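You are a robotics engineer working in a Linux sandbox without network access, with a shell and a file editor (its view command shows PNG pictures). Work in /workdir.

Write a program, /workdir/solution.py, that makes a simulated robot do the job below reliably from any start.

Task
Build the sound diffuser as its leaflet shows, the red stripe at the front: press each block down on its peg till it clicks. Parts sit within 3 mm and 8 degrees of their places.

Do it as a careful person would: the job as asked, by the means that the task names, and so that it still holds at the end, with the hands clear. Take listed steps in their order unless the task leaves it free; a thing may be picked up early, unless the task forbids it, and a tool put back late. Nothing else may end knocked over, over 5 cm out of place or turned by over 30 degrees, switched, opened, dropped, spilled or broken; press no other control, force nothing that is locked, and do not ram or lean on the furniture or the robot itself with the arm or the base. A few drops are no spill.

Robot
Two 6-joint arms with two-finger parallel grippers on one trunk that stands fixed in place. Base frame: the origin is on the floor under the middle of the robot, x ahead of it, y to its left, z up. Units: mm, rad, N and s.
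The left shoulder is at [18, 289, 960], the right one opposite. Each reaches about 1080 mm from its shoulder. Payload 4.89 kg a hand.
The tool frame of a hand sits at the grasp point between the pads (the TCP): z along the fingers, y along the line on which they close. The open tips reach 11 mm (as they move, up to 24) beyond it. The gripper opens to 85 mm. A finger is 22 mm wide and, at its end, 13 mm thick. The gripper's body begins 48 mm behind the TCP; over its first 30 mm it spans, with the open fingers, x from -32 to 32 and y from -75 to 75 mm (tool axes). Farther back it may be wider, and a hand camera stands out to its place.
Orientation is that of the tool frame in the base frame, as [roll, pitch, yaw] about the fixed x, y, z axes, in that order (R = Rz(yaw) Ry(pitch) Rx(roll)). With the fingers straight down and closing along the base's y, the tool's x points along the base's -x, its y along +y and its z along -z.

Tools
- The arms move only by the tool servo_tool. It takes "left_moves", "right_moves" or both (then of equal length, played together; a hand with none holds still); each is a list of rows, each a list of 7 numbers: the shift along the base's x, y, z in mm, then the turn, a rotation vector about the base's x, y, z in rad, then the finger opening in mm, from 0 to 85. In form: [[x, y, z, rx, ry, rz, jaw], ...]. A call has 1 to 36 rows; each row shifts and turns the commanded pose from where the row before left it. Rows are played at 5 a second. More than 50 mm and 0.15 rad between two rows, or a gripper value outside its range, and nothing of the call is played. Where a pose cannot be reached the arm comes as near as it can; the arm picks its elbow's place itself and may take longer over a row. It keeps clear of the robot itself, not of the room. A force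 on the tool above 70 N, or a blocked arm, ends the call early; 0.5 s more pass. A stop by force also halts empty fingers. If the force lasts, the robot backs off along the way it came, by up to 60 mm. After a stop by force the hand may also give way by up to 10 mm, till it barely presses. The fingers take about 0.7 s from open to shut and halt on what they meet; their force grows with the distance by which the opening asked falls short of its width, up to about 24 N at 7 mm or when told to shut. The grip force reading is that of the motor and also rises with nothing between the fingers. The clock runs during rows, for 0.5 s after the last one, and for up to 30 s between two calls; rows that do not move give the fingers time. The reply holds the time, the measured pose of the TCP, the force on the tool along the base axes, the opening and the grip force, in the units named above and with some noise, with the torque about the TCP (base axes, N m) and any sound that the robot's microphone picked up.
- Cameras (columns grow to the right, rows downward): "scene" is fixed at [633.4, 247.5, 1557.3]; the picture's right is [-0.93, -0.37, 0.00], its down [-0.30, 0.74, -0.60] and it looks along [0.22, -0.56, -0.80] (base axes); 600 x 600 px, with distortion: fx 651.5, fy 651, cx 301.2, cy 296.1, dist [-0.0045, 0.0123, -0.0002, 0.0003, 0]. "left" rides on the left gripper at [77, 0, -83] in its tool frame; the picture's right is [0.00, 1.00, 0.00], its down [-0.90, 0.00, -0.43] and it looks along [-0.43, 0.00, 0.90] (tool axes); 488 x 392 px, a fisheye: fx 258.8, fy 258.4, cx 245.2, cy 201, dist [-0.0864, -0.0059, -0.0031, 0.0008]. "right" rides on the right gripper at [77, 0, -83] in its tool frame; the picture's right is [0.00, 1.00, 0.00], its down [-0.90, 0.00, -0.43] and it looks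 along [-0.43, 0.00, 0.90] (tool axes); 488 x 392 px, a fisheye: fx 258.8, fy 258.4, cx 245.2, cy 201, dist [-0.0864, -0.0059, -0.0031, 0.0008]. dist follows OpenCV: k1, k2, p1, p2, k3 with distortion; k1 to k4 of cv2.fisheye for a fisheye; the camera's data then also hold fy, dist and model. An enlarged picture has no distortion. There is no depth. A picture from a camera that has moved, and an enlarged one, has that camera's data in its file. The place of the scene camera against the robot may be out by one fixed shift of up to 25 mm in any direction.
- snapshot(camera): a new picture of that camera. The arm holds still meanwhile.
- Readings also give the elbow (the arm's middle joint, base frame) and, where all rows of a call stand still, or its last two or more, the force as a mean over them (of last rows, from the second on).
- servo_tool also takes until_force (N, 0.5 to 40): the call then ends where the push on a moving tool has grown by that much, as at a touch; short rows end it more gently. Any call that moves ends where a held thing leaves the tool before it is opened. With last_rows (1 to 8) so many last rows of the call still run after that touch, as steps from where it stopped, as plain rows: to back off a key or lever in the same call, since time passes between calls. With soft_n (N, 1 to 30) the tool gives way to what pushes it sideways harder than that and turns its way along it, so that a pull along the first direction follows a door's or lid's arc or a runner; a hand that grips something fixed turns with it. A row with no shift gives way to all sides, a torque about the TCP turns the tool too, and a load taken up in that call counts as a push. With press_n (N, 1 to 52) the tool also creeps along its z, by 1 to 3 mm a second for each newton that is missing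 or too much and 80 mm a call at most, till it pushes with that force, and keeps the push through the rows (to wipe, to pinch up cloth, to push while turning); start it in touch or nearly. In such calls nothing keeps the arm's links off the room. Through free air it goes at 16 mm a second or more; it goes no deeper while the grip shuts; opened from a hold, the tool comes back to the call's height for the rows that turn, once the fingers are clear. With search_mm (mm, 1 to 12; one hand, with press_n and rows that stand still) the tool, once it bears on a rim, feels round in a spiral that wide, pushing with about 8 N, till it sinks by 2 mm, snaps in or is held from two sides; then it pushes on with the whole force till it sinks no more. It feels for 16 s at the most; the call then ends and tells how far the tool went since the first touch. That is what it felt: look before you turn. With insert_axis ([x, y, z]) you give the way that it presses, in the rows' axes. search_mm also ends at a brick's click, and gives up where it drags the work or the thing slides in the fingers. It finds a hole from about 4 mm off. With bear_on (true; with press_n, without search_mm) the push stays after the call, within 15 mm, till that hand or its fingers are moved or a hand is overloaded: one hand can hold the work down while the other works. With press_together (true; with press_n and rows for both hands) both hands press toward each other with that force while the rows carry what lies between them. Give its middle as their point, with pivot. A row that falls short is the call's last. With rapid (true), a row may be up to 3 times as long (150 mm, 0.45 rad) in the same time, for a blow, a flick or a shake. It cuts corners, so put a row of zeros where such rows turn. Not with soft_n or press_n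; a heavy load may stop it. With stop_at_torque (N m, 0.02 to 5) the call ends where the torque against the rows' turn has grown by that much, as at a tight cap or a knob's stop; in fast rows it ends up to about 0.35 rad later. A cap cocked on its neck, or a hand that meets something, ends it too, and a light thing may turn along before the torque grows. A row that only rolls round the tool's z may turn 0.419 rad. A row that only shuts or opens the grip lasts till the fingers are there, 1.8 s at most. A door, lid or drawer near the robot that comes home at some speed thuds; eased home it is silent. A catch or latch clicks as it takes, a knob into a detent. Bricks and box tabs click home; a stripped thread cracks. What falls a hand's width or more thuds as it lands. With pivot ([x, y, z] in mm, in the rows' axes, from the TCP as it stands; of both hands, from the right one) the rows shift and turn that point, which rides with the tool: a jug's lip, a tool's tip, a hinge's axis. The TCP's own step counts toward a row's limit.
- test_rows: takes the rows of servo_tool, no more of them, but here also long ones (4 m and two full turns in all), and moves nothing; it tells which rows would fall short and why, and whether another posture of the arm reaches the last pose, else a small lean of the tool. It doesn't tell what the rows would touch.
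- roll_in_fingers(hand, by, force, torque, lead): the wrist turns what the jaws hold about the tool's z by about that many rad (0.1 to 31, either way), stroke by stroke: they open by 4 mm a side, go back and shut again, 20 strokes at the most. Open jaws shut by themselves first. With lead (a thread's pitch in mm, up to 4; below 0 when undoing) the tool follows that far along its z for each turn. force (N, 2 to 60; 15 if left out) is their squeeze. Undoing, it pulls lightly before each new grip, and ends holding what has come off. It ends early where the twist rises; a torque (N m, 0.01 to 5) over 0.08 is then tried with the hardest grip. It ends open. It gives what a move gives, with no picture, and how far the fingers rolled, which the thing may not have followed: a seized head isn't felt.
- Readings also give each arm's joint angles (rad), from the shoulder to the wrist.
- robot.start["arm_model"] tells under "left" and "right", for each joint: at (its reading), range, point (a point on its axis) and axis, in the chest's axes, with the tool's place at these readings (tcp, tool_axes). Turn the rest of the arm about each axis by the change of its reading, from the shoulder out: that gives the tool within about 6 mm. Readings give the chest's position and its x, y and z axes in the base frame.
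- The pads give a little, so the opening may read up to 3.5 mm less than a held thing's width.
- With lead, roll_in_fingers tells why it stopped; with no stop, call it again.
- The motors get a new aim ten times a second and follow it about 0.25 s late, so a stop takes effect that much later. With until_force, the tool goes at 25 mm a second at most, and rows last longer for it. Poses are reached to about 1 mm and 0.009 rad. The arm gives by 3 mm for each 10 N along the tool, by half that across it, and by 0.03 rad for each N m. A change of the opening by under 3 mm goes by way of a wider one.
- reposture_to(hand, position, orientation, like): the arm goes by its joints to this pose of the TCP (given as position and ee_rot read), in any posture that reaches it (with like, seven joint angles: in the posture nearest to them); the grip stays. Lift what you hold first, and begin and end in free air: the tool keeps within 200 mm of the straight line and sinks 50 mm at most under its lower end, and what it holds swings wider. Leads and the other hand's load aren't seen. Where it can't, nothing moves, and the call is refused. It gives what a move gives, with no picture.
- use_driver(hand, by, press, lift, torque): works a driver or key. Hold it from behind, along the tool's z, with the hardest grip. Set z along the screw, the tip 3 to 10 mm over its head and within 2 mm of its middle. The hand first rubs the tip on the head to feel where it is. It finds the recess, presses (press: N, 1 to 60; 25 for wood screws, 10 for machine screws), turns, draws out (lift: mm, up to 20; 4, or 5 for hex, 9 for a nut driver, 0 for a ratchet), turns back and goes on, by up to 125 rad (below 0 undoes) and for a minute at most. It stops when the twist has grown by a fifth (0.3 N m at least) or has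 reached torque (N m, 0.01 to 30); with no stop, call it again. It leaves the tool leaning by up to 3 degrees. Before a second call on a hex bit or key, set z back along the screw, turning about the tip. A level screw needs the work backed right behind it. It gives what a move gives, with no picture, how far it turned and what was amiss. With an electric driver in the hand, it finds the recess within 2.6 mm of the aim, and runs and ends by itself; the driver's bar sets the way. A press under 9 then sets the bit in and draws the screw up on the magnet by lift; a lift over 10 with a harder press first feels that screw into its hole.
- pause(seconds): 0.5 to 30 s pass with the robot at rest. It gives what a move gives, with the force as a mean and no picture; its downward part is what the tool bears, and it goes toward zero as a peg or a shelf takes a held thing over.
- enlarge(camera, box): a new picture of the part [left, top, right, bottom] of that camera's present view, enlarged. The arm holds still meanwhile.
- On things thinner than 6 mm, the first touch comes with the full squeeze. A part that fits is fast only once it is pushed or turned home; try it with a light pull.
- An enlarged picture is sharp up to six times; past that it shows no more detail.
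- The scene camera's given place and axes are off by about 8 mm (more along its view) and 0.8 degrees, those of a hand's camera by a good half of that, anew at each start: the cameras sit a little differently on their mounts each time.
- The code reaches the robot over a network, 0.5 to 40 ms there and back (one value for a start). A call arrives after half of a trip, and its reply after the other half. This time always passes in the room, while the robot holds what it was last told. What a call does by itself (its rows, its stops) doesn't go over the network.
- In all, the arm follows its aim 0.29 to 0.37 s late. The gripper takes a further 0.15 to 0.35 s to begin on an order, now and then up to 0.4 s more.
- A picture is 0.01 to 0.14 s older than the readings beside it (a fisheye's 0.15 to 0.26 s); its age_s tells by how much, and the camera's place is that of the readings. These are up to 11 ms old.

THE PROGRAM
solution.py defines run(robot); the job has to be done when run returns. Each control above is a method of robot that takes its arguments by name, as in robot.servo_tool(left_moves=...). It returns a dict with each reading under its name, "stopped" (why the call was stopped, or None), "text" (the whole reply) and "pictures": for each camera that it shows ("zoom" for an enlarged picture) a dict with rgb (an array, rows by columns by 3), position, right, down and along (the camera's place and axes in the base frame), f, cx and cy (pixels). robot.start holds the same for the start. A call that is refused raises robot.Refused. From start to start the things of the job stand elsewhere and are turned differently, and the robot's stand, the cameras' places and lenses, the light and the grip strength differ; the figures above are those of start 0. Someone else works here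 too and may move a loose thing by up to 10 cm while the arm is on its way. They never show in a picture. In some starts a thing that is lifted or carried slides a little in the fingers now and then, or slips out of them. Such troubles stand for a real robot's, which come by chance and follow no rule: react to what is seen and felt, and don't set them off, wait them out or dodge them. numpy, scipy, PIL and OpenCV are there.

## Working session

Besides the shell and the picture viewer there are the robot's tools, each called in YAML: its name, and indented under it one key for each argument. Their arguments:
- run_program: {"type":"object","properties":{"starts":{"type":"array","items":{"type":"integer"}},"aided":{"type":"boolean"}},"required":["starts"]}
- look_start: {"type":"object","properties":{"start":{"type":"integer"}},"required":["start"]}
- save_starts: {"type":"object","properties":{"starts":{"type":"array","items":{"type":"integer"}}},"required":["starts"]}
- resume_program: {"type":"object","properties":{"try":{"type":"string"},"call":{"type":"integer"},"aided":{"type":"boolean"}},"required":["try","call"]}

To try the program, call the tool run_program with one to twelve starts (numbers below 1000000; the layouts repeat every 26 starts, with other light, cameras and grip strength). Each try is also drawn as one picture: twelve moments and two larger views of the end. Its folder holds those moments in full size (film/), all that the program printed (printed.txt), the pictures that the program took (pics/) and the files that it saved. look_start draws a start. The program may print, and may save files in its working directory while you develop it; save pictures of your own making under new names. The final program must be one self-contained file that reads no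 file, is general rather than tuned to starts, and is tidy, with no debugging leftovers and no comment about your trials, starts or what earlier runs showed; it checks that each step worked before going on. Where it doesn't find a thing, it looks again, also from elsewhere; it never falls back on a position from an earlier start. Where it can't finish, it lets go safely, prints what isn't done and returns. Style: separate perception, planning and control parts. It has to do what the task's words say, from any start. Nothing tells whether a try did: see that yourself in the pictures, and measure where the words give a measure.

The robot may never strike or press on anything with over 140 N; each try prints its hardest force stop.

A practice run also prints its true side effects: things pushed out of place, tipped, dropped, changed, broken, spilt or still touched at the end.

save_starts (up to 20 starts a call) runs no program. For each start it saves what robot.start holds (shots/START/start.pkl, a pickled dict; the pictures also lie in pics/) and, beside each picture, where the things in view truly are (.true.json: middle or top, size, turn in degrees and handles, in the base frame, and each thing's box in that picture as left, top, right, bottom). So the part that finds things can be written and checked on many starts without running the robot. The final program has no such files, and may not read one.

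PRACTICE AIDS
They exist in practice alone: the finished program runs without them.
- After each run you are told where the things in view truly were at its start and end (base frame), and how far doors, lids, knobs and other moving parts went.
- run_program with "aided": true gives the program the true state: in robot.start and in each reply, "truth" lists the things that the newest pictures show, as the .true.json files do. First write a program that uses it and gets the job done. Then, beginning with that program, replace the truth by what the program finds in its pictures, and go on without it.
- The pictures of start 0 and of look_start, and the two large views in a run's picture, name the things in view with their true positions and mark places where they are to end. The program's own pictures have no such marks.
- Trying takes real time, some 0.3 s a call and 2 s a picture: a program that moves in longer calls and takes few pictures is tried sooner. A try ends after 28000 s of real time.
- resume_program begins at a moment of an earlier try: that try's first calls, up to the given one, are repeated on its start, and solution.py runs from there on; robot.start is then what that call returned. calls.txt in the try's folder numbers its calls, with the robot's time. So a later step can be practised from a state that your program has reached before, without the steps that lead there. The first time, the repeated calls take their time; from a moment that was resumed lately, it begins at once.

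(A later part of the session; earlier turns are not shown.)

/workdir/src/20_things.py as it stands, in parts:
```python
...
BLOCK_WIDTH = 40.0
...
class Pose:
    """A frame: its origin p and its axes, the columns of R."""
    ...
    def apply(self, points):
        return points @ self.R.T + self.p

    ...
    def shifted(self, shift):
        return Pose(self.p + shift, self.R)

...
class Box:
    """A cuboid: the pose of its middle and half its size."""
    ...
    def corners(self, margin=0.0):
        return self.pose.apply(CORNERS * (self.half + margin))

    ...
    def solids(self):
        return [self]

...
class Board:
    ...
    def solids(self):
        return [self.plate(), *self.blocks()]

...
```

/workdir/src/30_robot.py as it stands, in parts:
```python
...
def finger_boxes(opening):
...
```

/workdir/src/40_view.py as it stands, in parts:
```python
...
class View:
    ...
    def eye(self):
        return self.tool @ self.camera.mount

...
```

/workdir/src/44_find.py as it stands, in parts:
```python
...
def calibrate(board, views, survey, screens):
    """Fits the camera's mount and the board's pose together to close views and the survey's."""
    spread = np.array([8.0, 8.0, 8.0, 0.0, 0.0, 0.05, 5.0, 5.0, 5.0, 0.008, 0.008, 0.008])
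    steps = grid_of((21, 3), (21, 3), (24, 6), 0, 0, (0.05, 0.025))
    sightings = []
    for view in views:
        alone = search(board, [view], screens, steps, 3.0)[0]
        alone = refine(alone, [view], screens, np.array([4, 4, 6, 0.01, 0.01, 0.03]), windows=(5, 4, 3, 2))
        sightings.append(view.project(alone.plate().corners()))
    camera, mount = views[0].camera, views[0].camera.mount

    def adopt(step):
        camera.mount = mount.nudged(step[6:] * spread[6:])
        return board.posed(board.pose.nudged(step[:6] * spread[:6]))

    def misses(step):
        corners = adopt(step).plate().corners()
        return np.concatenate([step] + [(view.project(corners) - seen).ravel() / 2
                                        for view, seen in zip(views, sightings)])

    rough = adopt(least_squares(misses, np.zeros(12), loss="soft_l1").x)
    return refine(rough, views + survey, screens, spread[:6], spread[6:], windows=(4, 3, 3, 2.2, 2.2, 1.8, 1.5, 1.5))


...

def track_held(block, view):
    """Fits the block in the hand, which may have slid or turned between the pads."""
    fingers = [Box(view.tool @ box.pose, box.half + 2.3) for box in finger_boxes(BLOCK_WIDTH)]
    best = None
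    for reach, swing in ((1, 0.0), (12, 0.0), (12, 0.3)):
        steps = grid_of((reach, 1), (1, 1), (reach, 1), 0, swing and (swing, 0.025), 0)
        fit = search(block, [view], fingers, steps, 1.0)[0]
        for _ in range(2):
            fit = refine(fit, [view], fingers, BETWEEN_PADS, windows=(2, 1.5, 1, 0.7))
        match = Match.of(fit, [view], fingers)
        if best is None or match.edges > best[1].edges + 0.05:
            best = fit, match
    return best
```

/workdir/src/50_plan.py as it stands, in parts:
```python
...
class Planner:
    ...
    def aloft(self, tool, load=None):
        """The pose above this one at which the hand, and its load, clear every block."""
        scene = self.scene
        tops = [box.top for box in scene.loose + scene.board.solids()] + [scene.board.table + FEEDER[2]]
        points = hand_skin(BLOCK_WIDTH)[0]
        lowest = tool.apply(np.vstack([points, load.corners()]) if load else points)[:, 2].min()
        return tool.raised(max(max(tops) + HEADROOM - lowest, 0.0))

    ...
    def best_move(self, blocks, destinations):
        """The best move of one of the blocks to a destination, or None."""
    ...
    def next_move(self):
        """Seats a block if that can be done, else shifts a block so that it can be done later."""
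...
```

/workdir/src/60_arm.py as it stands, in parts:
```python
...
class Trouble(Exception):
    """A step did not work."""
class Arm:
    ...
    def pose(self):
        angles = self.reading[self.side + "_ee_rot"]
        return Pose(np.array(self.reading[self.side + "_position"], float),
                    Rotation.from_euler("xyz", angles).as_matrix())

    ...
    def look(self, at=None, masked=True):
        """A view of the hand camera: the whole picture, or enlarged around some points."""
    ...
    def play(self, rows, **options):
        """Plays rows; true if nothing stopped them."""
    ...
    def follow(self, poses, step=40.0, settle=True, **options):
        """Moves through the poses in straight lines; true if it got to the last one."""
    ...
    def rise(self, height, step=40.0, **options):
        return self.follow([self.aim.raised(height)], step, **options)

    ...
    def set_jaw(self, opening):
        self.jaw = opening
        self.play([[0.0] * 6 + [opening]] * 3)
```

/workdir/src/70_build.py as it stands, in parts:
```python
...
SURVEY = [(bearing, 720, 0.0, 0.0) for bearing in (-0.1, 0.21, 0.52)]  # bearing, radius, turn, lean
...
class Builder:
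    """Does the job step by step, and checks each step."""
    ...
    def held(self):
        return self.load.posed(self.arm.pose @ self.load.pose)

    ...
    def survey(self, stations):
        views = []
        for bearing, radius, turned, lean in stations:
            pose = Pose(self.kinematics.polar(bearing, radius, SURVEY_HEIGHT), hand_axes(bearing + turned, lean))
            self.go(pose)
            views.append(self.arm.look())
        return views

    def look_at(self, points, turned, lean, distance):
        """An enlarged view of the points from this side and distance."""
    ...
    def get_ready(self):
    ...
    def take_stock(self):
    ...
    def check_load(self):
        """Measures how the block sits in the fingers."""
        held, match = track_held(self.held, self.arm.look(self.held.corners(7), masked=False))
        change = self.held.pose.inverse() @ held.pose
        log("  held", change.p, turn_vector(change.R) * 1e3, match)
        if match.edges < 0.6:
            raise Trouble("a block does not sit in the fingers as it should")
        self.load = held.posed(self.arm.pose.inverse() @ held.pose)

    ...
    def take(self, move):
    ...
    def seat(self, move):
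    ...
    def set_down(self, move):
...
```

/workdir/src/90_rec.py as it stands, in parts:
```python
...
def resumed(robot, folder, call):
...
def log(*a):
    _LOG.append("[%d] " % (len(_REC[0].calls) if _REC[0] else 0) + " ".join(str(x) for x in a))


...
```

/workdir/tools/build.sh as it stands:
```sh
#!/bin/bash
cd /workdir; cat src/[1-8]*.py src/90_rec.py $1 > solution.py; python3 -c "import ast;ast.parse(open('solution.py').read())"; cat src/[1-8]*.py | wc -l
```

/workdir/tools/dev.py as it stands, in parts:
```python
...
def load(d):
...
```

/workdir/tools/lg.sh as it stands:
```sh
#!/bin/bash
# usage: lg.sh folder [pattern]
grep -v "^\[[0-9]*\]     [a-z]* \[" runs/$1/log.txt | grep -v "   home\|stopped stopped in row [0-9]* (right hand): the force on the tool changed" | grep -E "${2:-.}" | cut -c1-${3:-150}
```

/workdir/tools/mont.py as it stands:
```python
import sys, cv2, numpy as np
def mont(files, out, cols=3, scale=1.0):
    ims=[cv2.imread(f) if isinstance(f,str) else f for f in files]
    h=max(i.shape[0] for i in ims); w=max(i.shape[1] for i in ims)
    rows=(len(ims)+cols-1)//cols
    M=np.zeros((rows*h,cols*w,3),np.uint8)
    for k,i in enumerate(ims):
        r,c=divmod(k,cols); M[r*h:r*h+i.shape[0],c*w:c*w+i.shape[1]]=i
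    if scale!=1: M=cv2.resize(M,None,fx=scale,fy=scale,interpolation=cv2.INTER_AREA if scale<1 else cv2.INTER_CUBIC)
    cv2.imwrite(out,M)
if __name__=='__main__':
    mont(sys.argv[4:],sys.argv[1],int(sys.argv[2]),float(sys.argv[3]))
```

```bash
cd /workdir; cp solution.py exp/sol_018.py; tools/lg.sh 018_start4 | tail -8; for n in 0 2 7 14 21; do echo == $n; tools/lg.sh 018_start$n "TROUBLE|rim|peg False|thud|pop|real|stock"; tools/lg.sh 018_start$n "  peg" | wc -l; done; tools/lg.sh 018_start0 | sed -n 100,135p
```

```text
[125]   peg True [-0.21 -0.47  4.97] [ 2.91  1.39 -5.11] [-2.61  1.15  1.36]
[126] heard snap
[126]   press [-0.51 -0.37  0.47] [-1.4  1.  -0.2]
[130] take orange [ 831.05 -136.74  767.66] [-0.44 -0.13  0.  ] M(0.99 0.93 75) lean 0.35 58.0 (2, 3)
[130]   others [M(0.98 0.97 174), M(0.99 0.78 112), M(0.97 0.93 150)]
[136]   held [-1.2   0.93  1.08] [ 0.66  3.4  -0.56] M(0.37 0.33 74)
[136] TROUBLE a block does not sit in the fingers as it should
[137] real 376 cpu 52
== 0
[287] real 682 cpu 69
12
== 2
[135] TROUBLE the fingers did not close on a block
[147] stock 7 5 [ 735.53 -362.02  758.69]
[209] heard pop
[303] real 725 cpu 89
12
== 7
[286] real 667 cpu 69
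12
== 14
[286] real 669 cpu 70
12
== 21
[282] real 645 cpu 70
12
[222] take brown [ 891.86 -449.77  793.22] [ 0.17 -0.05  0.  ] M(0.97 1.00 128) lean 0.00 58.0 (2, 2)
[222]   others [M(0.98 1.00 62), M(0.96 0.84 48)]
[228]   held [-0.25  0.46  0.52] [-10.92   2.55 -11.21] M(0.93 1.00 108)
[230]   held [-0.04  0.13 -2.52] [ 5.54 -3.88  5.3 ] M(0.91 1.00 108)
[231]   board [0.22 0.65 0.  ] 4.3 M(0.92 0.88 625)
[233]   held [-0.04  0.01  0.06] [-1.03 -1.46 -0.35] M(0.94 1.00 108)
[234]   board [-0.12  0.11  0.  ] -0.1 M(0.94 0.88 599)
[239]   passed [ 0.69  0.48 17.16] [-5.49  2.7  -0.82] [-1.86 -1.03  0.11]
[240]   peg True [0.09 0.38 4.96] [-3.46  0.19 -2.83] [-1.48  0.04 -0.35]
[241] heard snap
[241]   press [-0.51  0.08  0.76] [-0.3  1.   0.4]
[245] take brown [ 958.82 -484.64  793.22] [ 0.03 -0.24  0.  ] M(1.00 1.00 128) lean 0.20 58.0 (1, 1)
[245]   others [M(0.98 0.36 42)]
[251]   held [0.15 0.07 0.34] [ 0.66  2.35 -2.38] M(0.96 0.99 107)
[253]   held [-0.16 -0.05  0.09] [-1.31 -0.45  2.88] M(0.99 1.00 106)
[254]   board [ 0.07 -1.    0.  ] -4.7 M(0.89 0.93 913)
[256]   held [-0.05 -0.01  0.01] [ 0.43  1.2  -0.23] M(0.98 1.00 106)
[257]   board [-0.32  0.26  0.  ] -0.3 M(0.90 0.93 880)
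[260]   passed [-0.36 -0.67 19.15] [ 1.86 -2.28  3.96] [1.35 0.72 0.  ]
[261]   peg True [-0.16 -0.17  4.25] [ 4.06 -2.63  2.16] [ 1.55  0.92 -0.1 ]
[262] heard snap
[262]   press [-0.06  0.33  0.55] [0.2 0.5 0. ]
[266] take brown [933.71 -20.3  793.22] [0.43 0.42 0.  ] M(1.00 0.99 128) lean 0.50 58.0 (0, 3)
[266]   others []
[271]   held [-0.12  0.49  0.63] [-6.28  4.94  3.39] M(0.99 0.85 105)
[273]   held [ 0.09  0.02 -0.18] [ 1.21 -2.29 -1.58] M(1.00 0.98 106)
[274]   board [-0.26  0.04  0.  ] 2.0 M(0.94 0.94 834)
[276]   held [-0.03 -0.03  0.01] [ 0.23 -0.43 -2.26] M(0.98 0.90 106)
[277]   board [-0.02 -0.19  0.  ] 0.0 M(0.95 0.93 778)
[281]   passed [-0.28 -0.2  16.57] [-1.6   2.56  0.72] [-0.32  0.43 -1.02]
[282]   peg True [0.72 0.6  4.57] [-1.6   2.56  0.72] [-0.12  0.31 -0.75]
[283] heard snap
[283]   press [0.62 0.9  0.57] [-0.4  0.8  0.7]
[287] real 682 cpu 69
```

View /workdir/runs/018_start0/film.png

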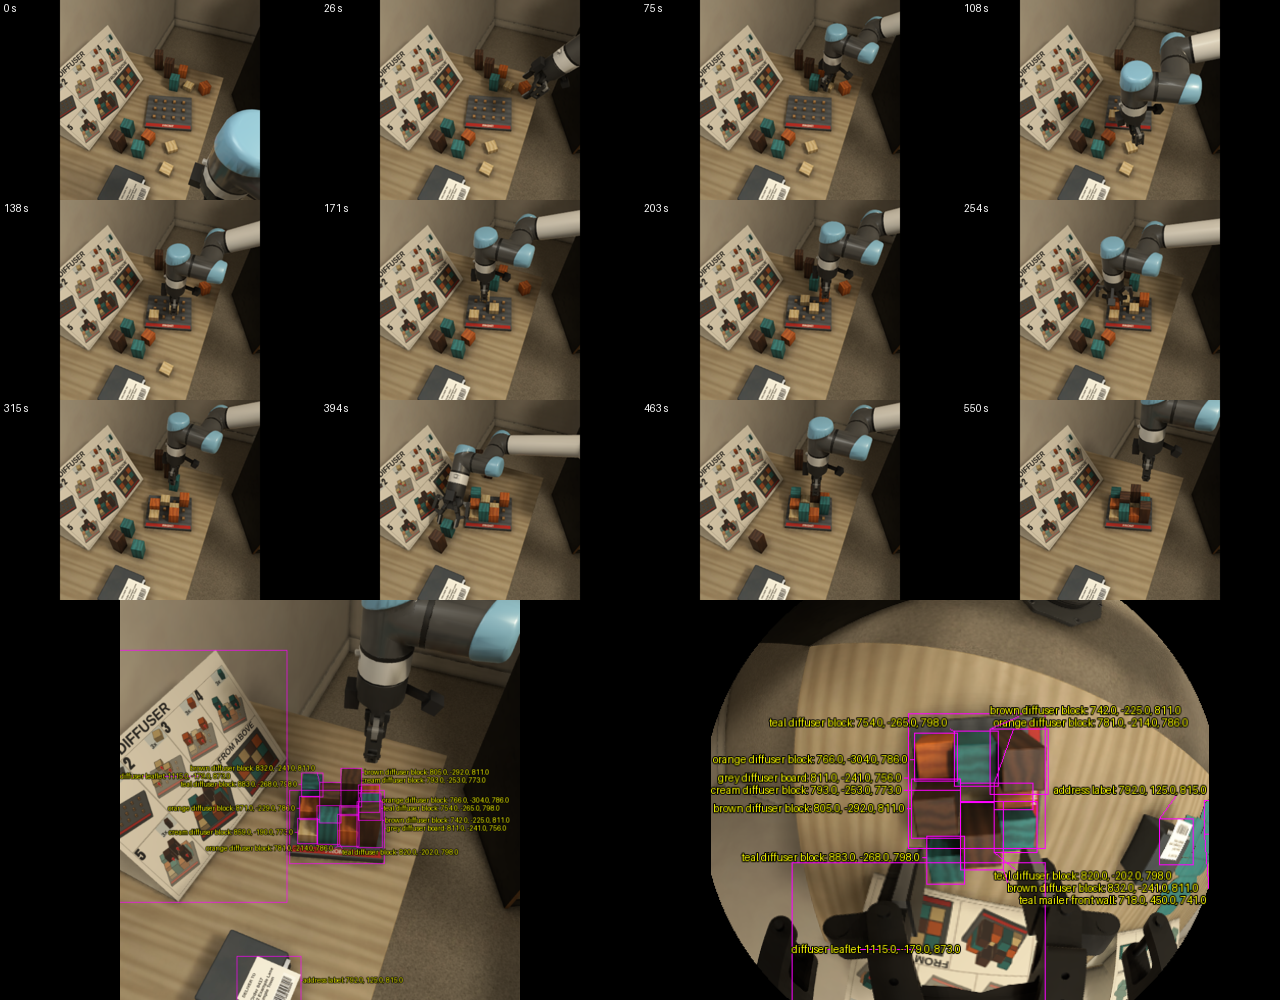

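```bash
cd /workdir && tools/lg.sh 018_start2 "^\[(19[5-9]|20[0-9]|21[0-2])\]"; ls runs/018_start4/pics | tail -6; python3 - <<'EOF'
import pickle
s,c=pickle.load(open('/workdir/runs/018_start2/rec.pkl','rb'))
for i in range(205,211):
    n,kw,r=c[i]; print(i+1,n,{k:v for k,v in kw.items() if 'moves' not in k},r.get('right_position'),r.get('right_opening'),r.get('right_force'),r.get('heard'))
EOF
P=runs/018_start4/pics; python3 tools/mont.py view/a.png 3 0.9 $(ls $P/*.png | tail -3)
```

```text
[196]   held [-0.72  1.34  0.91] [-3.53  1.46 -2.41] M(1.00 1.00 93)
[198]   held [ 0.1   0.01 -0.14] [-0.07  0.3   1.31] M(1.00 1.00 93)
[199]   board [-0.34 -0.48  0.  ] -1.1 M(0.88 0.89 766)
[201]   held [-0.01  0.01  0.03] [ 0.06 -1.11  0.31] M(1.00 0.98 93)
[202]   board [-0.33 -0.2   0.  ] 0.7 M(0.89 0.92 742)
[206]   passed [ 0.59  0.28 16.6 ] [-3.48  1.17  2.97] [-0.41  0.09 -0.34]
[207]   peg True [ 0.29 -0.22  4.4 ] [-0.93  3.72  2.96] [-1.72  0.38 -0.34]
[208] heard snap
[208]   press [-0.01  0.08  0.7 ] [-0.7 -0.8  0.2]
[209] heard pop
[212] take teal [ 889.99 -443.12  780.69] [-0.27 -0.19  0.  ] M(1.00 0.61 112) lean 0.00 58.0 (1, 3)
[212]   others [M(0.94 0.99 82), M(0.94 1.00 48)]
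156_right.json
156_right.png
163_zoom.json
163_zoom.png
164_right.json
164_right.png
206 servo_tool {'until_force': 13.0} [686.2, -303.4, 856.1] 39.9 [-0.3, -1.4, -0.1] None
207 servo_tool {'until_force': 13.0} [685.9, -303.9, 843.9] 39.9 [-1.6, 0.9, -0.5] None
208 servo_tool {'until_force': 13.0} [685.6, -303.6, 840.2] 39.9 [-0.7, -0.8, 0.2] snap
209 servo_tool {} [686.9, -303.6, 840.5] 44.7 [-0.7, 0.4, 0.3] pop
210 servo_tool {} [686.4, -303.1, 864.5] 44.7 [-0.2, 0.3, 0.7] None
211 servo_tool {} [890.7, -443.0, 883.6] 58.1 [0.2, -0.3, -0.2] None
```

View /workdir/view/a.png

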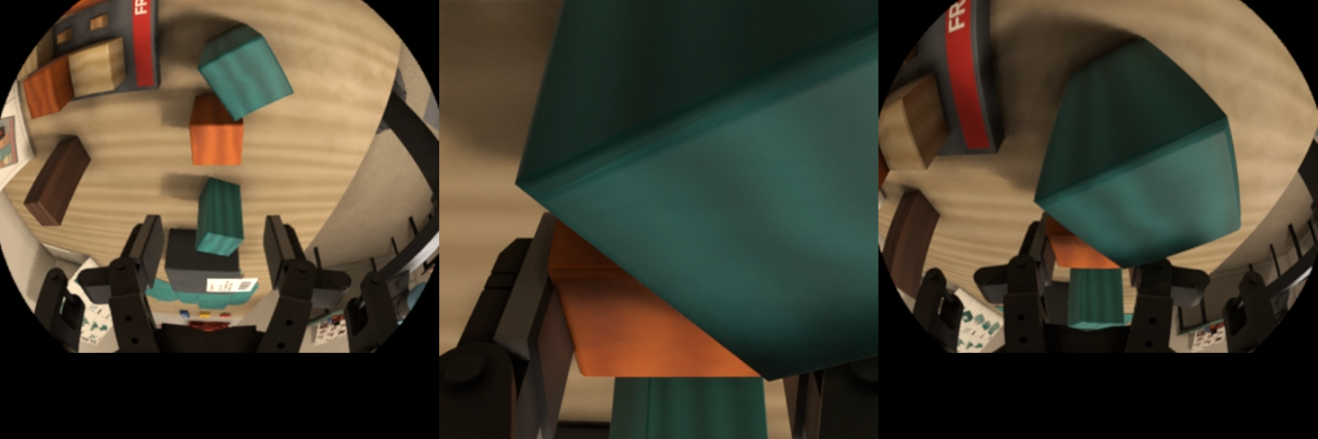

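```bash
cd /workdir && python3 - <<'EOF'
import pickle,numpy as np
s,c=pickle.load(open('/workdir/runs/018_start2/rec.pkl','rb'))
print(c[207][2]['stopped']); print(repr(c[207][2]['heard']),c[207][2]['right_ee_rot'],c[208][2]['right_ee_rot'],c[207][2]['right_ft_torque']); print(c[208][2]['text'][-400:])
for n in (0,2,7,14,21):
    s,c=pickle.load(open(f'/workdir/runs/018_start{n}/rec.pkl','rb'))
    print(n,[ (np.array(c[i+1][2]['right_position'])-c[i][2]['right_position']).round(1).tolist() for i in range(len(c)-1) if c[i][2].get('heard')=='snap'])
EOF
cat > exp/x4.py <<'EOF'
def experiment(robot):
    b=resumed(robot,'018_start2',208); arm=b.arm; arm.aim=arm.pose
    def say(t): log(t,arm.pose.p,arm.force,arm.reading['right_ft_torque'],arm.reading.get('heard'),arm.opening)
    arm.set_jaw(45); say('open')
    arm.set_jaw(0); say('shut')
    arm.rise(-7,1.2,until_force=13); say('press')
    arm.rise(-1.5,1.2); say('preload')
    arm.set_jaw(45); say('open')
    arm.set_jaw(0); say('shut')
    for k in range(3):
        arm.follow([arm.aim.shifted([1.5,0,0])]); say('x')
    arm.follow([arm.aim.shifted([-4.5,0,0])],1.5); say('back')
    arm.rise(-7,1.2,until_force=13); say('press')
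    for k in range(5):
        arm.rise(1.0); say('pull')
EOF
tools/build.sh exp/x4.py
```

```text
stopped in row 10 (right hand): the force on the tool changed by as much as was asked; the commanded pose now lies on the row's line, as far along as the tool got
'snap' [3.131, -0.005, -1.768] [3.124, -0.002, -1.768] [0.01, -0.01, -0.01]
right_mean force: [-0.63, 0.05, 0.05]
right_ft_torque: [0.04, -0.01, -0.03]
right_opening: 44.7
right_grasp_force: 0.1
right_joint angles: [-0.028, 0.539, 0.0, 1.693, 2.215, 1.569, -1.401]
right_elbow: [278.5, -419.1, 1323.4]
right joints allow a turn about the tool's z of: [4.363, -1.571]
chest position: [-0.0, 0.1, 960.0]
chest axes: [[1.0, 0.0, 0.0], [0.0, 1.0, 0.0], [0.0, 0.0, 1.0]]
heard: pop
0 [[0.0, -0.1, 0.0], [0.9, 0.4, 0.0], [-0.1, 0.0, 0.0], [0.0, 0.0, 0.0], [0.0, 0.0, 0.0], [0.0, 0.0, 0.0], [-0.1, 0.0, 0.0], [1.3, -1.0, -0.2], [-0.2, 1.0, 0.0], [0.0, 0.0, 0.0], [0.0, 0.0, -0.1], [0.0, 0.0, 0.1]]
2 [[0.0, 0.0, 0.1], [0.0, -0.1, 0.0], [0.6, -0.7, -0.1], [0.0, 0.0, 0.0], [0.0, 0.0, 0.0], [0.7, 1.0, 0.1], [-0.1, 0.0, 0.1], [1.3, 0.0, 0.3], [0.0, 0.1, 0.0], [0.0, 0.1, 0.0], [0.0, 0.0, 0.0], [0.0, -0.1, 0.0]]
7 [[0.0, 0.0, -0.9], [0.0, 0.0, 0.0], [0.1, 0.0, -1.1], [0.0, 0.0, 0.0], [0.0, 0.0, 0.0], [0.0, 0.0, 0.0], [0.0, 0.0, 0.1], [0.0, 0.1, 0.0], [0.0, 0.0, 0.0], [-0.1, 0.0, 0.0], [0.1, 0.0, 0.0], [0.0, 0.0, 0.0]]
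14 [[0.0, 0.0, 0.0], [0.8, 0.6, 0.4], [-0.1, 0.0, 0.0], [-0.1, 0.0, 0.0], [0.0, 0.0, 0.0], [-0.1, 0.0, 0.0], [0.0, 0.1, 0.1], [0.0, 0.0, 0.0], [0.0, 0.1, 0.0], [0.5, -0.8, 0.0], [-0.1, 0.0, 0.0], [0.0, 0.0, 0.1]]
21 [[0.0, 0.0, 0.0], [0.0, 0.0, 0.0], [0.2, -0.1, -1.2], [0.0, 0.0, 0.0], [0.0, 0.0, 0.1], [0.0, 0.0, 0.0], [0.0, 0.0, 0.0], [0.0, 0.0, 0.0], [0.0, 0.0, 0.0], [0.0, 0.0, -0.1], [0.0, 0.0, 0.0], [0.0, 0.0, 0.0]]
1374
```

resume_program:
  try: "018_start2"
  call: 208

```text
start 2: the program ran to its end; ended at 427 s after 16 calls; force stops 0; side effects: tile orange on the floor; tile teal is still touched; picture: runs/019_start2/film.png
truly, at the start (base frame, mm): grey diffuser board middle [736.0, -362.0, 756.0], turned -11.0 degrees; cream diffuser block middle [709.0, -195.0, 755.0], turned 17.0 degrees; cream diffuser block middle [638.0, -566.0, 755.0], turned -93.0 degrees; cream diffuser block middle [686.0, -88.0, 755.0], turned -112.0 degrees; orange diffuser block middle [703.0, -510.0, 767.0], turned -94.0 degrees; orange diffuser block middle [822.0, -199.0, 767.0], turned -52.0 degrees; orange diffuser block middle [765.0, -545.0, 767.0], turned 89.0 degrees; teal diffuser block middle [754.0, -124.0, 780.0], turned -95.0 degrees; teal diffuser block middle [891.0, -443.0, 780.0], turned 166.0 degrees; teal diffuser block middle [900.0, -182.0, 780.0], turned -108.0 degrees; brown diffuser block middle [857.0, -584.0, 792.0], turned -101.0 degrees; brown diffuser block middle [846.0, -77.0, 792.0], turned -100.0 degrees; brown diffuser block middle [881.0, -514.0, 792.0], turned -101.0 degrees; address label middle [742.0, 25.0, 815.0], turned -90.0 degrees; label feeder middle [786.0, 25.0, 777.0], turned -90.0 degrees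; teal mailer right inner wall middle [753.0, 161.0, 741.0], turned to 0.0 degrees (shut 90.0, open 0.0)
truly, at the end (base frame, mm): grey diffuser board middle [738.0, -362.0, 757.0], turned -11.0 degrees; cream diffuser block middle [671.0, -385.0, 775.0], turned -11.0 degrees; cream diffuser block middle [727.0, -600.0, 755.0], turned -88.0 degrees; cream diffuser block middle [727.0, -313.0, 776.0], turned -101.0 degrees; orange diffuser block middle [807.0, -328.0, 789.0], turned -101.0 degrees; orange diffuser block middle [823.0, -199.0, 767.0], turned -52.0 degrees; orange diffuser block middle [369.0, -476.0, 27.0], turned -47.0 degrees; teal diffuser block middle [711.0, -393.0, 800.0], turned -101.0 degrees; teal diffuser block middle [891.0, -443.0, 780.0], turned 166.0 degrees; teal diffuser block middle [687.0, -305.0, 801.0], turned -11.0 degrees; brown diffuser block middle [857.0, -584.0, 792.0], turned -101.0 degrees; brown diffuser block middle [846.0, -77.0, 792.0], turned -100.0 degrees; brown diffuser block middle [881.0, -514.0, 792.0], turned -101.0 degrees; address label middle [742.0, 25.0, 815.0], turned -90.0 degrees; label feeder middle [786.0, 25.0, 777.0], turned -90.0 degrees; diffuser leaflet middle [1091.0, -304.0, 873.0], turned -104.0 degrees
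truly, parts that move: teal mailer right inner wall turns from 90 (shut) to 0 (open) degrees: 0 at the start, 0 to 0 on the way, 0 at the end; teal mailer front wall turns from 90 (shut) to 0 (open) degrees: 0 at the start, 0 to 0 on the way, 0 at the end; teal mailer left front ear turns from 90 (shut) to 0 (open) degrees: -0 at the start, -0 to -0 on the way, -0 at the end; teal mailer right front ear turns from 90 (shut) to 0 (open) degrees: -0 at the start, -0 to -0 on the way, -0 at the end
```

```bash
cd /workdir && tools/lg.sh 019_start2; head -c 600 runs/019_start2/printed.txt
```

```text
[209] open [ 685.8 -303.9  856.4] [-0.47 -0.65 -0.05] [-0.02, 0.01, -0.01] None 44.7
[210] shut [ 685.9 -303.8  856.5] [ 0.09 -0.04 -0.12] [0.01, -0.01, -0.02] None 39.6
[211] heard snap
[211] press [ 685.2 -303.5  855.1] [-3.1 -0.4  1.5] [-0.06, -0.17, -0.04] snap 39.6
[212] preload [ 685.3 -303.6  855.1] [-4.05  1.41  4.52] [-0.07, -0.17, -0.03] None 39.6
[213] open [ 685.2 -303.5  855.1] [-0.41  0.12  0.35] [0.0, -0.01, 0.03] None 44.9
[214] shut [ 684.8 -303.5  855.3] [-1.5   0.87  0.32] [0.04, 0.0, -0.01] None 39.8
[215] x [ 685.4 -303.4  855.3] [-6.52  1.49  4.8 ] [-0.02, -0.03, -0.04] None 39.8
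[216] x [ 686.7 -303.3  855.1] [-7.13  0.83  5.95] [0.0, 0.03, -0.07] None 39.8
[217] x [ 688.5 -303.3  855.2] [-5.97  0.99  5.54] [0.0, 0.05, -0.17] None 39.8
[218] back [ 687.1 -303.3  855. ] [4.38 1.34 3.39] [-0.03, 0.12, 0.03] None 39.8
[219] press [ 687.5 -303.4  854.9] [ 0.6 -1.5  0.8] [0.02, -0.01, 0.06] None 39.8
[220] pull [ 687.6 -303.5  855.4] [ 0.38 -0.2  -0.08] [0.0, 0.01, 0.06] None 39.8
[221] pull [ 687.9 -303.5  856.3] [ 0.52 -0.38 -1.59] [0.13, 0.11, 0.01] None 39.8
[222] pull [ 687.7 -303.6  856.8] [ 0.32  0.   -1.97] [0.18, 0.17, 0.02] None 39.8
[223] pull [ 687.7 -303.3  858. ] [-0.34  0.42 -5.23] [0.26, 0.21, -0.04] None 39.8
[224] pull [ 687.7 -303.3  858.2] [ 0.07 -0.15 -5.75] [0.26, 0.21, -0.04] None 39.8
[224] real 25 cpu 0
```

```bash
cd /workdir && python3 - <<'EOF'
def sub(f,a,b):
    s=open(f).read(); assert s.count(a)==1,(f,a,s.count(a)); open(f,'w').write(s.replace(a,b))
sub('src/44_find.py','''def track_held(block, view):
    """Fits the block in the hand, which may have slid or turned between the pads."""
    fingers = [Box(view.tool @ box.pose, box.half + 2.3) for box in finger_boxes(BLOCK_WIDTH)]
''','''def track_held(block, view, screens):
    """Fits the block in the hand, which may have slid or turned between the pads."""
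    screens = screens + [Box(view.tool @ box.pose, box.half + 2.3) for box in finger_boxes(BLOCK_WIDTH)]
''')
s=open('src/44_find.py').read(); s=s.replace('[view], fingers','[view], screens'); open('src/44_find.py','w').write(s)
sub('src/70_build.py','self.arm.look(self.held.corners(7), masked=False))','self.arm.look(self.held.corners(7), masked=False), self.scene.solids())')
sub('src/70_build.py','''        if match.edges < 0.6:
            raise Trouble("a block does not sit''','''        if match.sight < 30:
            return
        if match.edges < 0.6:
            raise Trouble("a block does not sit''')
EOF
cat > exp/x5.py <<'EOF'
def experiment(robot):
    b=Builder(robot); b.get_ready(); arm=b.arm; scene=b.scene
    rng=np.random.default_rng(int(abs(scene.board.pose.p[0])*100))
    for k in range(rng.choice([0,2,4])):
        try:
            move=b.planner.next_move(); b.take(move); b.seat(move) if move.peg else b.set_down(move)
        except Trouble as t:
            log('TROUBLE',t); b.take_stock()
    colours=list(rng.permutation(['cream','orange','teal','brown']))
    for n,colour in enumerate(colours[:3]):
        blocks=[k for k in scene.loose if k.colour==colour]
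        if not blocks: continue
        move=b.planner.best_move(blocks,lambda grip:[(0,blocks[0].pose,None)])
        try: b.take(move)
        except Trouble as t:
            log('TROUBLE',t); arm.set_jaw(58); b.load=None; arm.rise(100); continue
        top=b.planner.aloft(arm.aim,b.load); arm.follow([top])
        goal=scene.board.pose.apply(np.array([rng.uniform(-60,60),rng.uniform(-40,50),0]))
        if n==1: goal=top.p+(goal-top.p)*rng.uniform(.3,.6)
        if n==2: goal=top.p+(goal-top.p)*rng.uniform(.05,.2)
        d=(goal-top.p)*[1,1,0]; m=max(int(np.linalg.norm(d)/35),1)+1
        rows=[[*(d/m),0,0,0,0.0 if i<m-2 else 50.] for i in range(m)]+[[0,0,0,0,0,0,85.]]*5
        arm.play(rows); arm.aim=arm.pose; arm.jaw=85.; b.load=None; log('DROP',colour,arm.pose.p)
        truth=[t for t in arm.look() and robot.calls[-1][2]['truth'] if t['name'].startswith(colour)]
        known=[k.pose.p for k in scene.loose+scene.board.blocks()]
        truth=[t for t in truth if min(np.linalg.norm(np.array(t['centre'])-p) for p in known)>6]
        log('TRUTH',truth)
        b.survey(SURVEY)
        if truth:
            box=Box(Pose(np.array(truth[0]['centre']),np.eye(3)),np.full(3,50.))
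            for st in [(0.0,0.55,260),(1.4,0.35,240),(0.0,-0.15,240),(-1.4,0.35,240)]:
                try: b.look_at(box.corners(),*st)
                except Trouble as t: log('LOOK',t)
        log('END',colour)
EOF
tools/build.sh exp/x5.py
```

```text
1376
```

run_program:
  starts: [1,3,5,6,8,9]
  aided: true

```text
start 1: the program ran to its end; ended at 194 s after 113 calls; force stops 0; side effects: none; picture: runs/020_start1/film.png
truly, at the start (base frame, mm): grey diffuser board middle [776.0, -243.0, 756.0], turned -92.0 degrees; cream diffuser block middle [657.0, -94.0, 755.0], turned -100.0 degrees; cream diffuser block middle [713.0, -489.0, 755.0], turned -93.0 degrees; cream diffuser block middle [699.0, -26.0, 755.0], turned -85.0 degrees; orange diffuser block middle [671.0, -384.0, 767.0], turned -79.0 degrees; orange diffuser block middle [781.0, -103.0, 767.0], turned -84.0 degrees; orange diffuser block middle [863.0, -457.0, 767.0], turned -95.0 degrees; teal diffuser block middle [783.0, -2.0, 780.0], turned -113.0 degrees; teal diffuser block middle [764.0, -408.0, 780.0], turned 108.0 degrees; teal diffuser block middle [929.0, -130.0, 780.0], turned -7.0 degrees; brown diffuser block middle [974.0, -384.0, 792.0], turned -56.0 degrees; brown diffuser block middle [853.0, -29.0, 792.0], turned -139.0 degrees; brown diffuser block middle [855.0, -395.0, 792.0], turned -110.0 degrees; address label middle [742.0, 125.0, 815.0], turned -90.0 degrees; label feeder middle [786.0, 125.0, 777.0], turned -90.0 degrees; teal mailer right inner wall middle [753.0, 261.0, 741.0], turned to 0.0 degrees (shut 90.0, open 0.0)
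truly, at the end (base frame, mm): grey diffuser board middle [776.0, -243.0, 756.0], turned -92.0 degrees; cream diffuser block middle [657.0, -94.0, 755.0], turned -100.0 degrees; cream diffuser block middle [713.0, -489.0, 755.0], turned -93.0 degrees; cream diffuser block middle [709.0, -76.0, 760.0], turned -178.0 degrees; orange diffuser block middle [671.0, -384.0, 767.0], turned -79.0 degrees; orange diffuser block middle [781.0, -103.0, 767.0], turned -84.0 degrees; orange diffuser block middle [863.0, -457.0, 767.0], turned -95.0 degrees; teal diffuser block middle [783.0, -2.0, 780.0], turned -113.0 degrees; teal diffuser block middle [766.0, -395.0, 780.0], turned 108.0 degrees; teal diffuser block middle [929.0, -130.0, 780.0], turned -7.0 degrees; brown diffuser block middle [974.0, -384.0, 792.0], turned -56.0 degrees; brown diffuser block middle [853.0, -29.0, 792.0], turned -139.0 degrees; brown diffuser block middle [890.0, -284.0, 760.0], turned 169.0 degrees; teal mailer front wall middle [668.0, 450.0, 741.0], turned to 0.0 degrees (shut 90.0, open 0.0); teal mailer right front ear middle [669.0, 341.0, 741.0], turned to -0.0 degrees (shut 90.0, open 0.0); diffuser leaflet middle [1132.0, -147.0, 873.0], turned -90.0 degrees
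truly, parts that move: teal mailer right inner wall turns from 90 (shut) to 0 (open) degrees: 0 at the start, 0 to 0 on the way, 0 at the end; teal mailer front wall turns from 90 (shut) to 0 (open) degrees: 0 at the start, 0 to 0 on the way, 0 at the end; teal mailer right front ear turns from 90 (shut) to 0 (open) degrees: -0 at the start, -0 to -0 on the way, -0 at the end; teal mailer left front ear turns from 90 (shut) to 0 (open) degrees: -0 at the start, -0 to -0 on the way, -0 at the end

start 3: the program ran to its end; ended at 284 s after 158 calls; force stops 0; side effects: none; picture: runs/020_start3/film.png
truly, at the start (base frame, mm): grey diffuser board middle [780.0, -311.0, 756.0], turned -177.0 degrees; cream diffuser block middle [782.0, -138.0, 755.0], turned -66.0 degrees; cream diffuser block middle [631.0, -488.0, 755.0], turned -107.0 degrees; cream diffuser block middle [670.0, -119.0, 755.0], turned 75.0 degrees; orange diffuser block middle [726.0, -453.0, 767.0], turned -118.0 degrees; orange diffuser block middle [865.0, -111.0, 767.0], turned -79.0 degrees; orange diffuser block middle [796.0, -550.0, 767.0], turned -54.0 degrees; teal diffuser block middle [777.0, -48.0, 780.0], turned -87.0 degrees; teal diffuser block middle [821.0, -462.0, 780.0], turned -110.0 degrees; teal diffuser block middle [881.0, -188.0, 780.0], turned -90.0 degrees; brown diffuser block middle [899.0, -541.0, 792.0], turned 75.0 degrees; brown diffuser block middle [870.0, -29.0, 792.0], turned -129.0 degrees; brown diffuser block middle [899.0, -470.0, 792.0], turned -91.0 degrees; address label middle [742.0, 75.0, 815.0], turned -90.0 degrees; label feeder middle [786.0, 75.0, 777.0], turned -90.0 degrees; teal mailer right inner wall middle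 [753.0, 211.0, 741.0], turned to 0.0 degrees (shut 90.0, open 0.0)
truly, at the end (base frame, mm): grey diffuser board middle [779.0, -311.0, 756.0], turned -177.0 degrees; cream diffuser block middle [699.0, -192.0, 755.0], turned 106.0 degrees; cream diffuser block middle [838.0, -272.0, 773.0], turned -87.0 degrees; cream diffuser block middle [759.0, -318.0, 773.0], turned 93.0 degrees; orange diffuser block middle [726.0, -453.0, 767.0], turned -118.0 degrees; orange diffuser block middle [865.0, -111.0, 767.0], turned -79.0 degrees; orange diffuser block middle [796.0, -550.0, 767.0], turned -54.0 degrees; teal diffuser block middle [777.0, -48.0, 780.0], turned -87.0 degrees; teal diffuser block middle [817.0, -448.0, 780.0], turned -110.0 degrees; teal diffuser block middle [881.0, -188.0, 780.0], turned -90.0 degrees; brown diffuser block middle [929.0, -410.0, 760.0], turned -148.0 degrees; brown diffuser block middle [870.0, -29.0, 792.0], turned -129.0 degrees; brown diffuser block middle [896.0, -472.0, 792.0], turned -91.0 degrees; diffuser leaflet middle [1053.0, -206.0, 873.0], turned -90.0 degrees; teal mailer front wall middle [668.0, 400.0, 741.0], turned to 0.0 degrees (shut 90.0, open 0.0); teal mailer left front ear middle [669.0, 509.0, 741.0], turned to -0.0 degrees (shut 90.0, open 0.0)
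truly, parts that move: teal mailer right inner wall turns from 90 (shut) to 0 (open) degrees: 0 at the start, 0 to 0 on the way, 0 at the end; teal mailer front wall turns from 90 (shut) to 0 (open) degrees: 0 at the start, 0 to 0 on the way, 0 at the end; teal mailer left front ear turns from 90 (shut) to 0 (open) degrees: -0 at the start, -0 to -0 on the way, -0 at the end; teal mailer right front ear turns from 90 (shut) to 0 (open) degrees: -0 at the start, -0 to -0 on the way, -0 at the end

start 5: the program ran to its end; ended at 339 s after 191 calls; force stops 0; side effects: none; picture: runs/020_start5/film.png
truly, at the start (base frame, mm): grey diffuser board middle [949.0, -262.0, 756.0], turned 94.0 degrees; cream diffuser block middle [720.0, -160.0, 755.0], turned -78.0 degrees; cream diffuser block middle [738.0, -470.0, 755.0], turned -117.0 degrees; cream diffuser block middle [748.0, -82.0, 755.0], turned -68.0 degrees; orange diffuser block middle [719.0, -343.0, 767.0], turned -102.0 degrees; orange diffuser block middle [840.0, -93.0, 767.0], turned -42.0 degrees; orange diffuser block middle [924.0, -483.0, 767.0], turned -71.0 degrees; teal diffuser block middle [812.0, -5.0, 780.0], turned -80.0 degrees; teal diffuser block middle [808.0, -364.0, 780.0], turned -96.0 degrees; teal diffuser block middle [789.0, -227.0, 780.0], turned -98.0 degrees; brown diffuser block middle [1002.0, -484.0, 792.0], turned -68.0 degrees; brown diffuser block middle [905.0, -3.0, 792.0], turned -117.0 degrees; brown diffuser block middle [929.0, -411.0, 792.0], turned -112.0 degrees; address label middle [792.0, 125.0, 815.0], turned -90.0 degrees; label feeder middle [836.0, 125.0, 777.0], turned -90.0 degrees; teal mailer right front ear middle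 [719.0, 341.0, 741.0], turned to -0.0 degrees (shut 90.0, open 0.0)
truly, at the end (base frame, mm): grey diffuser board middle [949.0, -261.0, 756.0], turned 94.0 degrees; cream diffuser block middle [904.0, -285.0, 773.0], turned -85.0 degrees; cream diffuser block middle [989.0, -320.0, 773.0], turned -86.0 degrees; cream diffuser block middle [942.0, -242.0, 773.0], turned -85.0 degrees; orange diffuser block middle [898.0, -204.0, 786.0], turned -86.0 degrees; orange diffuser block middle [811.0, -317.0, 760.0], turned -15.0 degrees; orange diffuser block middle [928.0, -501.0, 767.0], turned -99.0 degrees; teal diffuser block middle [812.0, -5.0, 780.0], turned -80.0 degrees; teal diffuser block middle [804.0, -368.0, 780.0], turned -90.0 degrees; teal diffuser block middle [789.0, -227.0, 780.0], turned -98.0 degrees; brown diffuser block middle [1002.0, -484.0, 792.0], turned -68.0 degrees; brown diffuser block middle [905.0, -3.0, 792.0], turned -117.0 degrees; brown diffuser block middle [901.0, -425.0, 760.0], turned 102.0 degrees; diffuser leaflet middle [1198.0, -186.0, 873.0], turned -96.0 degrees; teal mailer front wall middle [718.0, 450.0, 741.0], turned to 0.0 degrees (shut 90.0, open 0.0)
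truly, parts that move: teal mailer right front ear turns from 90 (shut) to 0 (open) degrees: -0 at the start, -0 to -0 on the way, -0 at the end; teal mailer front wall turns from 90 (shut) to 0 (open) degrees: 0 at the start, 0 to 0 on the way, 0 at the end; teal mailer right inner wall turns from 90 (shut) to 0 (open) degrees: 0 at the start, 0 to 0 on the way, 0 at the end

start 6: the program ran to its end; ended at 266 s after 145 calls; force stops 0; side effects: none; picture: runs/020_start6/film.png
truly, at the start (base frame, mm): grey diffuser board middle [807.0, -312.0, 756.0], turned 173.0 degrees; cream diffuser block middle [692.0, -177.0, 755.0], turned -98.0 degrees; cream diffuser block middle [769.0, -533.0, 755.0], turned 108.0 degrees; cream diffuser block middle [691.0, -83.0, 755.0], turned -98.0 degrees; orange diffuser block middle [740.0, -467.0, 767.0], turned -99.0 degrees; orange diffuser block middle [956.0, -256.0, 767.0], turned -90.0 degrees; orange diffuser block middle [889.0, -552.0, 767.0], turned -89.0 degrees; teal diffuser block middle [849.0, -76.0, 780.0], turned -55.0 degrees; teal diffuser block middle [833.0, -456.0, 780.0], turned -83.0 degrees; teal diffuser block middle [925.0, -138.0, 780.0], turned 71.0 degrees; brown diffuser block middle [964.0, -534.0, 792.0], turned -94.0 degrees; brown diffuser block middle [941.0, -30.0, 792.0], turned -120.0 degrees; brown diffuser block middle [924.0, -460.0, 792.0], turned -72.0 degrees; address label middle [792.0, 75.0, 815.0], turned -90.0 degrees; label feeder middle [836.0, 75.0, 777.0], turned -90.0 degrees; teal mailer right inner wall middle [803.0, 211.0, 741.0], turned to 0.0 degrees (shut 90.0, open 0.0)
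truly, at the end (base frame, mm): grey diffuser board middle [807.0, -312.0, 756.0], turned 173.0 degrees; cream diffuser block middle [692.0, -177.0, 755.0], turned -98.0 degrees; cream diffuser block middle [822.0, -361.0, 773.0], turned 173.0 degrees; cream diffuser block middle [691.0, -83.0, 755.0], turned -98.0 degrees; orange diffuser block middle [740.0, -481.0, 760.0], turned 78.0 degrees; orange diffuser block middle [756.0, -138.0, 767.0], turned -90.0 degrees; orange diffuser block middle [889.0, -552.0, 767.0], turned -89.0 degrees; teal diffuser block middle [849.0, -76.0, 780.0], turned -55.0 degrees; teal diffuser block middle [792.0, -546.0, 780.0], turned -90.0 degrees; teal diffuser block middle [1026.0, -370.0, 776.0], turned 165.0 degrees; brown diffuser block middle [964.0, -534.0, 792.0], turned -94.0 degrees; brown diffuser block middle [941.0, -30.0, 792.0], turned -120.0 degrees; brown diffuser block middle [924.0, -460.0, 792.0], turned -72.0 degrees; teal mailer front wall middle [718.0, 400.0, 741.0], turned to 0.0 degrees (shut 90.0, open 0.0)
truly, parts that move: teal mailer right inner wall turns from 90 (shut) to 0 (open) degrees: 0 at the start, 0 to 0 on the way, 0 at the end; teal mailer front wall turns from 90 (shut) to 0 (open) degrees: 0 at the start, 0 to 0 on the way, 0 at the end

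start 8: the program ran to its end; ended at 190 s after 114 calls; force stops 0; side effects: none; picture: runs/020_start8/film.png
truly, at the start (base frame, mm): grey diffuser board middle [781.0, -304.0, 756.0], turned 175.0 degrees; cream diffuser block middle [698.0, -156.0, 755.0], turned -111.0 degrees; cream diffuser block middle [721.0, -488.0, 755.0], turned -92.0 degrees; cream diffuser block middle [687.0, -51.0, 755.0], turned -110.0 degrees; orange diffuser block middle [661.0, -445.0, 767.0], turned -95.0 degrees; orange diffuser block middle [774.0, -170.0, 767.0], turned -67.0 degrees; orange diffuser block middle [776.0, -546.0, 767.0], turned -85.0 degrees; teal diffuser block middle [762.0, -57.0, 780.0], turned -102.0 degrees; teal diffuser block middle [789.0, -457.0, 780.0], turned 169.0 degrees; teal diffuser block middle [891.0, -163.0, 780.0], turned 168.0 degrees; brown diffuser block middle [920.0, -509.0, 792.0], turned -77.0 degrees; brown diffuser block middle [873.0, -83.0, 792.0], turned -77.0 degrees; brown diffuser block middle [870.0, -446.0, 792.0], turned -8.0 degrees; address label middle [742.0, 75.0, 815.0], turned -90.0 degrees; label feeder middle [786.0, 75.0, 777.0], turned -90.0 degrees; teal mailer right inner wall middle [753.0, 211.0, 741.0], turned to 0.0 degrees (shut 90.0, open 0.0)
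truly, at the end (base frame, mm): grey diffuser board middle [781.0, -304.0, 756.0], turned 175.0 degrees; cream diffuser block middle [698.0, -156.0, 755.0], turned -111.0 degrees; cream diffuser block middle [725.0, -491.0, 755.0], turned -99.0 degrees; cream diffuser block middle [687.0, -51.0, 755.0], turned -110.0 degrees; orange diffuser block middle [679.0, -461.0, 767.0], turned -147.0 degrees; orange diffuser block middle [774.0, -170.0, 767.0], turned -67.0 degrees; orange diffuser block middle [776.0, -546.0, 767.0], turned -85.0 degrees; teal diffuser block middle [762.0, -57.0, 780.0], turned -102.0 degrees; teal diffuser block middle [794.0, -438.0, 760.0], turned -154.0 degrees; teal diffuser block middle [891.0, -163.0, 780.0], turned 168.0 degrees; brown diffuser block middle [920.0, -509.0, 792.0], turned -77.0 degrees; brown diffuser block middle [873.0, -83.0, 792.0], turned -77.0 degrees; brown diffuser block middle [972.0, -417.0, 760.0], turned -151.0 degrees; diffuser leaflet middle [1108.0, -178.0, 873.0], turned -107.0 degrees; teal mailer front wall middle [668.0, 400.0, 741.0], turned to 0.0 degrees (shut 90.0, open 0.0); teal mailer right front ear middle [669.0, 291.0, 741.0], turned to -0.0 degrees (shut 90.0, open 0.0)
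truly, parts that move: teal mailer right inner wall turns from 90 (shut) to 0 (open) degrees: 0 at the start, 0 to 0 on the way, 0 at the end; teal mailer front wall turns from 90 (shut) to 0 (open) degrees: 0 at the start, 0 to 0 on the way, 0 at the end; teal mailer right front ear turns from 90 (shut) to 0 (open) degrees: -0 at the start, -0 to -0 on the way, -0 at the end; teal mailer left front ear turns from 90 (shut) to 0 (open) degrees: -0 at the start, -0 to -0 on the way, -0 at the end

start 9: the program ran to its end; ended at 191 s after 113 calls; force stops 0; side effects: none; picture: runs/020_start9/film.png
truly, at the start (base frame, mm): grey diffuser board middle [745.0, -246.0, 756.0], turned -10.0 degrees; cream diffuser block middle [671.0, -80.0, 755.0], turned -80.0 degrees; cream diffuser block middle [634.0, -478.0, 755.0], turned -96.0 degrees; cream diffuser block middle [693.0, -11.0, 755.0], turned -91.0 degrees; orange diffuser block middle [669.0, -411.0, 767.0], turned -92.0 degrees; orange diffuser block middle [766.0, -76.0, 767.0], turned -98.0 degrees; orange diffuser block middle [786.0, -467.0, 767.0], turned -98.0 degrees; teal diffuser block middle [768.0, 3.0, 780.0], turned -126.0 degrees; teal diffuser block middle [848.0, -400.0, 780.0], turned -97.0 degrees; teal diffuser block middle [867.0, -91.0, 780.0], turned -101.0 degrees; brown diffuser block middle [974.0, -389.0, 792.0], turned -111.0 degrees; brown diffuser block middle [891.0, -11.0, 792.0], turned -19.0 degrees; brown diffuser block middle [848.0, -470.0, 792.0], turned -79.0 degrees; address label middle [742.0, 125.0, 815.0], turned -90.0 degrees; label feeder middle [786.0, 125.0, 777.0], turned -90.0 degrees
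truly, at the end (base frame, mm): grey diffuser board middle [745.0, -246.0, 756.0], turned -10.0 degrees; cream diffuser block middle [671.0, -80.0, 755.0], turned -80.0 degrees; cream diffuser block middle [634.0, -478.0, 755.0], turned -96.0 degrees; cream diffuser block middle [693.0, -11.0, 755.0], turned -91.0 degrees; orange diffuser block middle [605.0, -403.0, 767.0], turned 15.0 degrees; orange diffuser block middle [766.0, -76.0, 767.0], turned -98.0 degrees; orange diffuser block middle [670.0, -196.0, 786.0], turned -133.0 degrees; teal diffuser block middle [768.0, 3.0, 780.0], turned -126.0 degrees; teal diffuser block middle [764.0, -361.0, 760.0], turned 168.0 degrees; teal diffuser block middle [867.0, -91.0, 780.0], turned -101.0 degrees; brown diffuser block middle [974.0, -389.0, 792.0], turned -111.0 degrees; brown diffuser block middle [891.0, -11.0, 792.0], turned -19.0 degrees; brown diffuser block middle [717.0, -415.0, 760.0], turned 12.0 degrees; diffuser leaflet middle [1109.0, -124.0, 873.0], turned -95.0 degrees; teal mailer front wall middle [668.0, 450.0, 741.0], turned to 0.0 degrees (shut 90.0, open 0.0); teal mailer right front ear middle [669.0, 341.0, 741.0], turned to -0.0 degrees (shut 90.0, open 0.0)
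truly, parts that move: teal mailer front wall turns from 90 (shut) to 0 (open) degrees: 0 at the start, 0 to 0 on the way, 0 at the end; teal mailer right front ear turns from 90 (shut) to 0 (open) degrees: -0 at the start, -0 to -0 on the way, -0 at the end; teal mailer left front ear turns from 90 (shut) to 0 (open) degrees: -0 at the start, -0 to -0 on the way, -0 at the end
```

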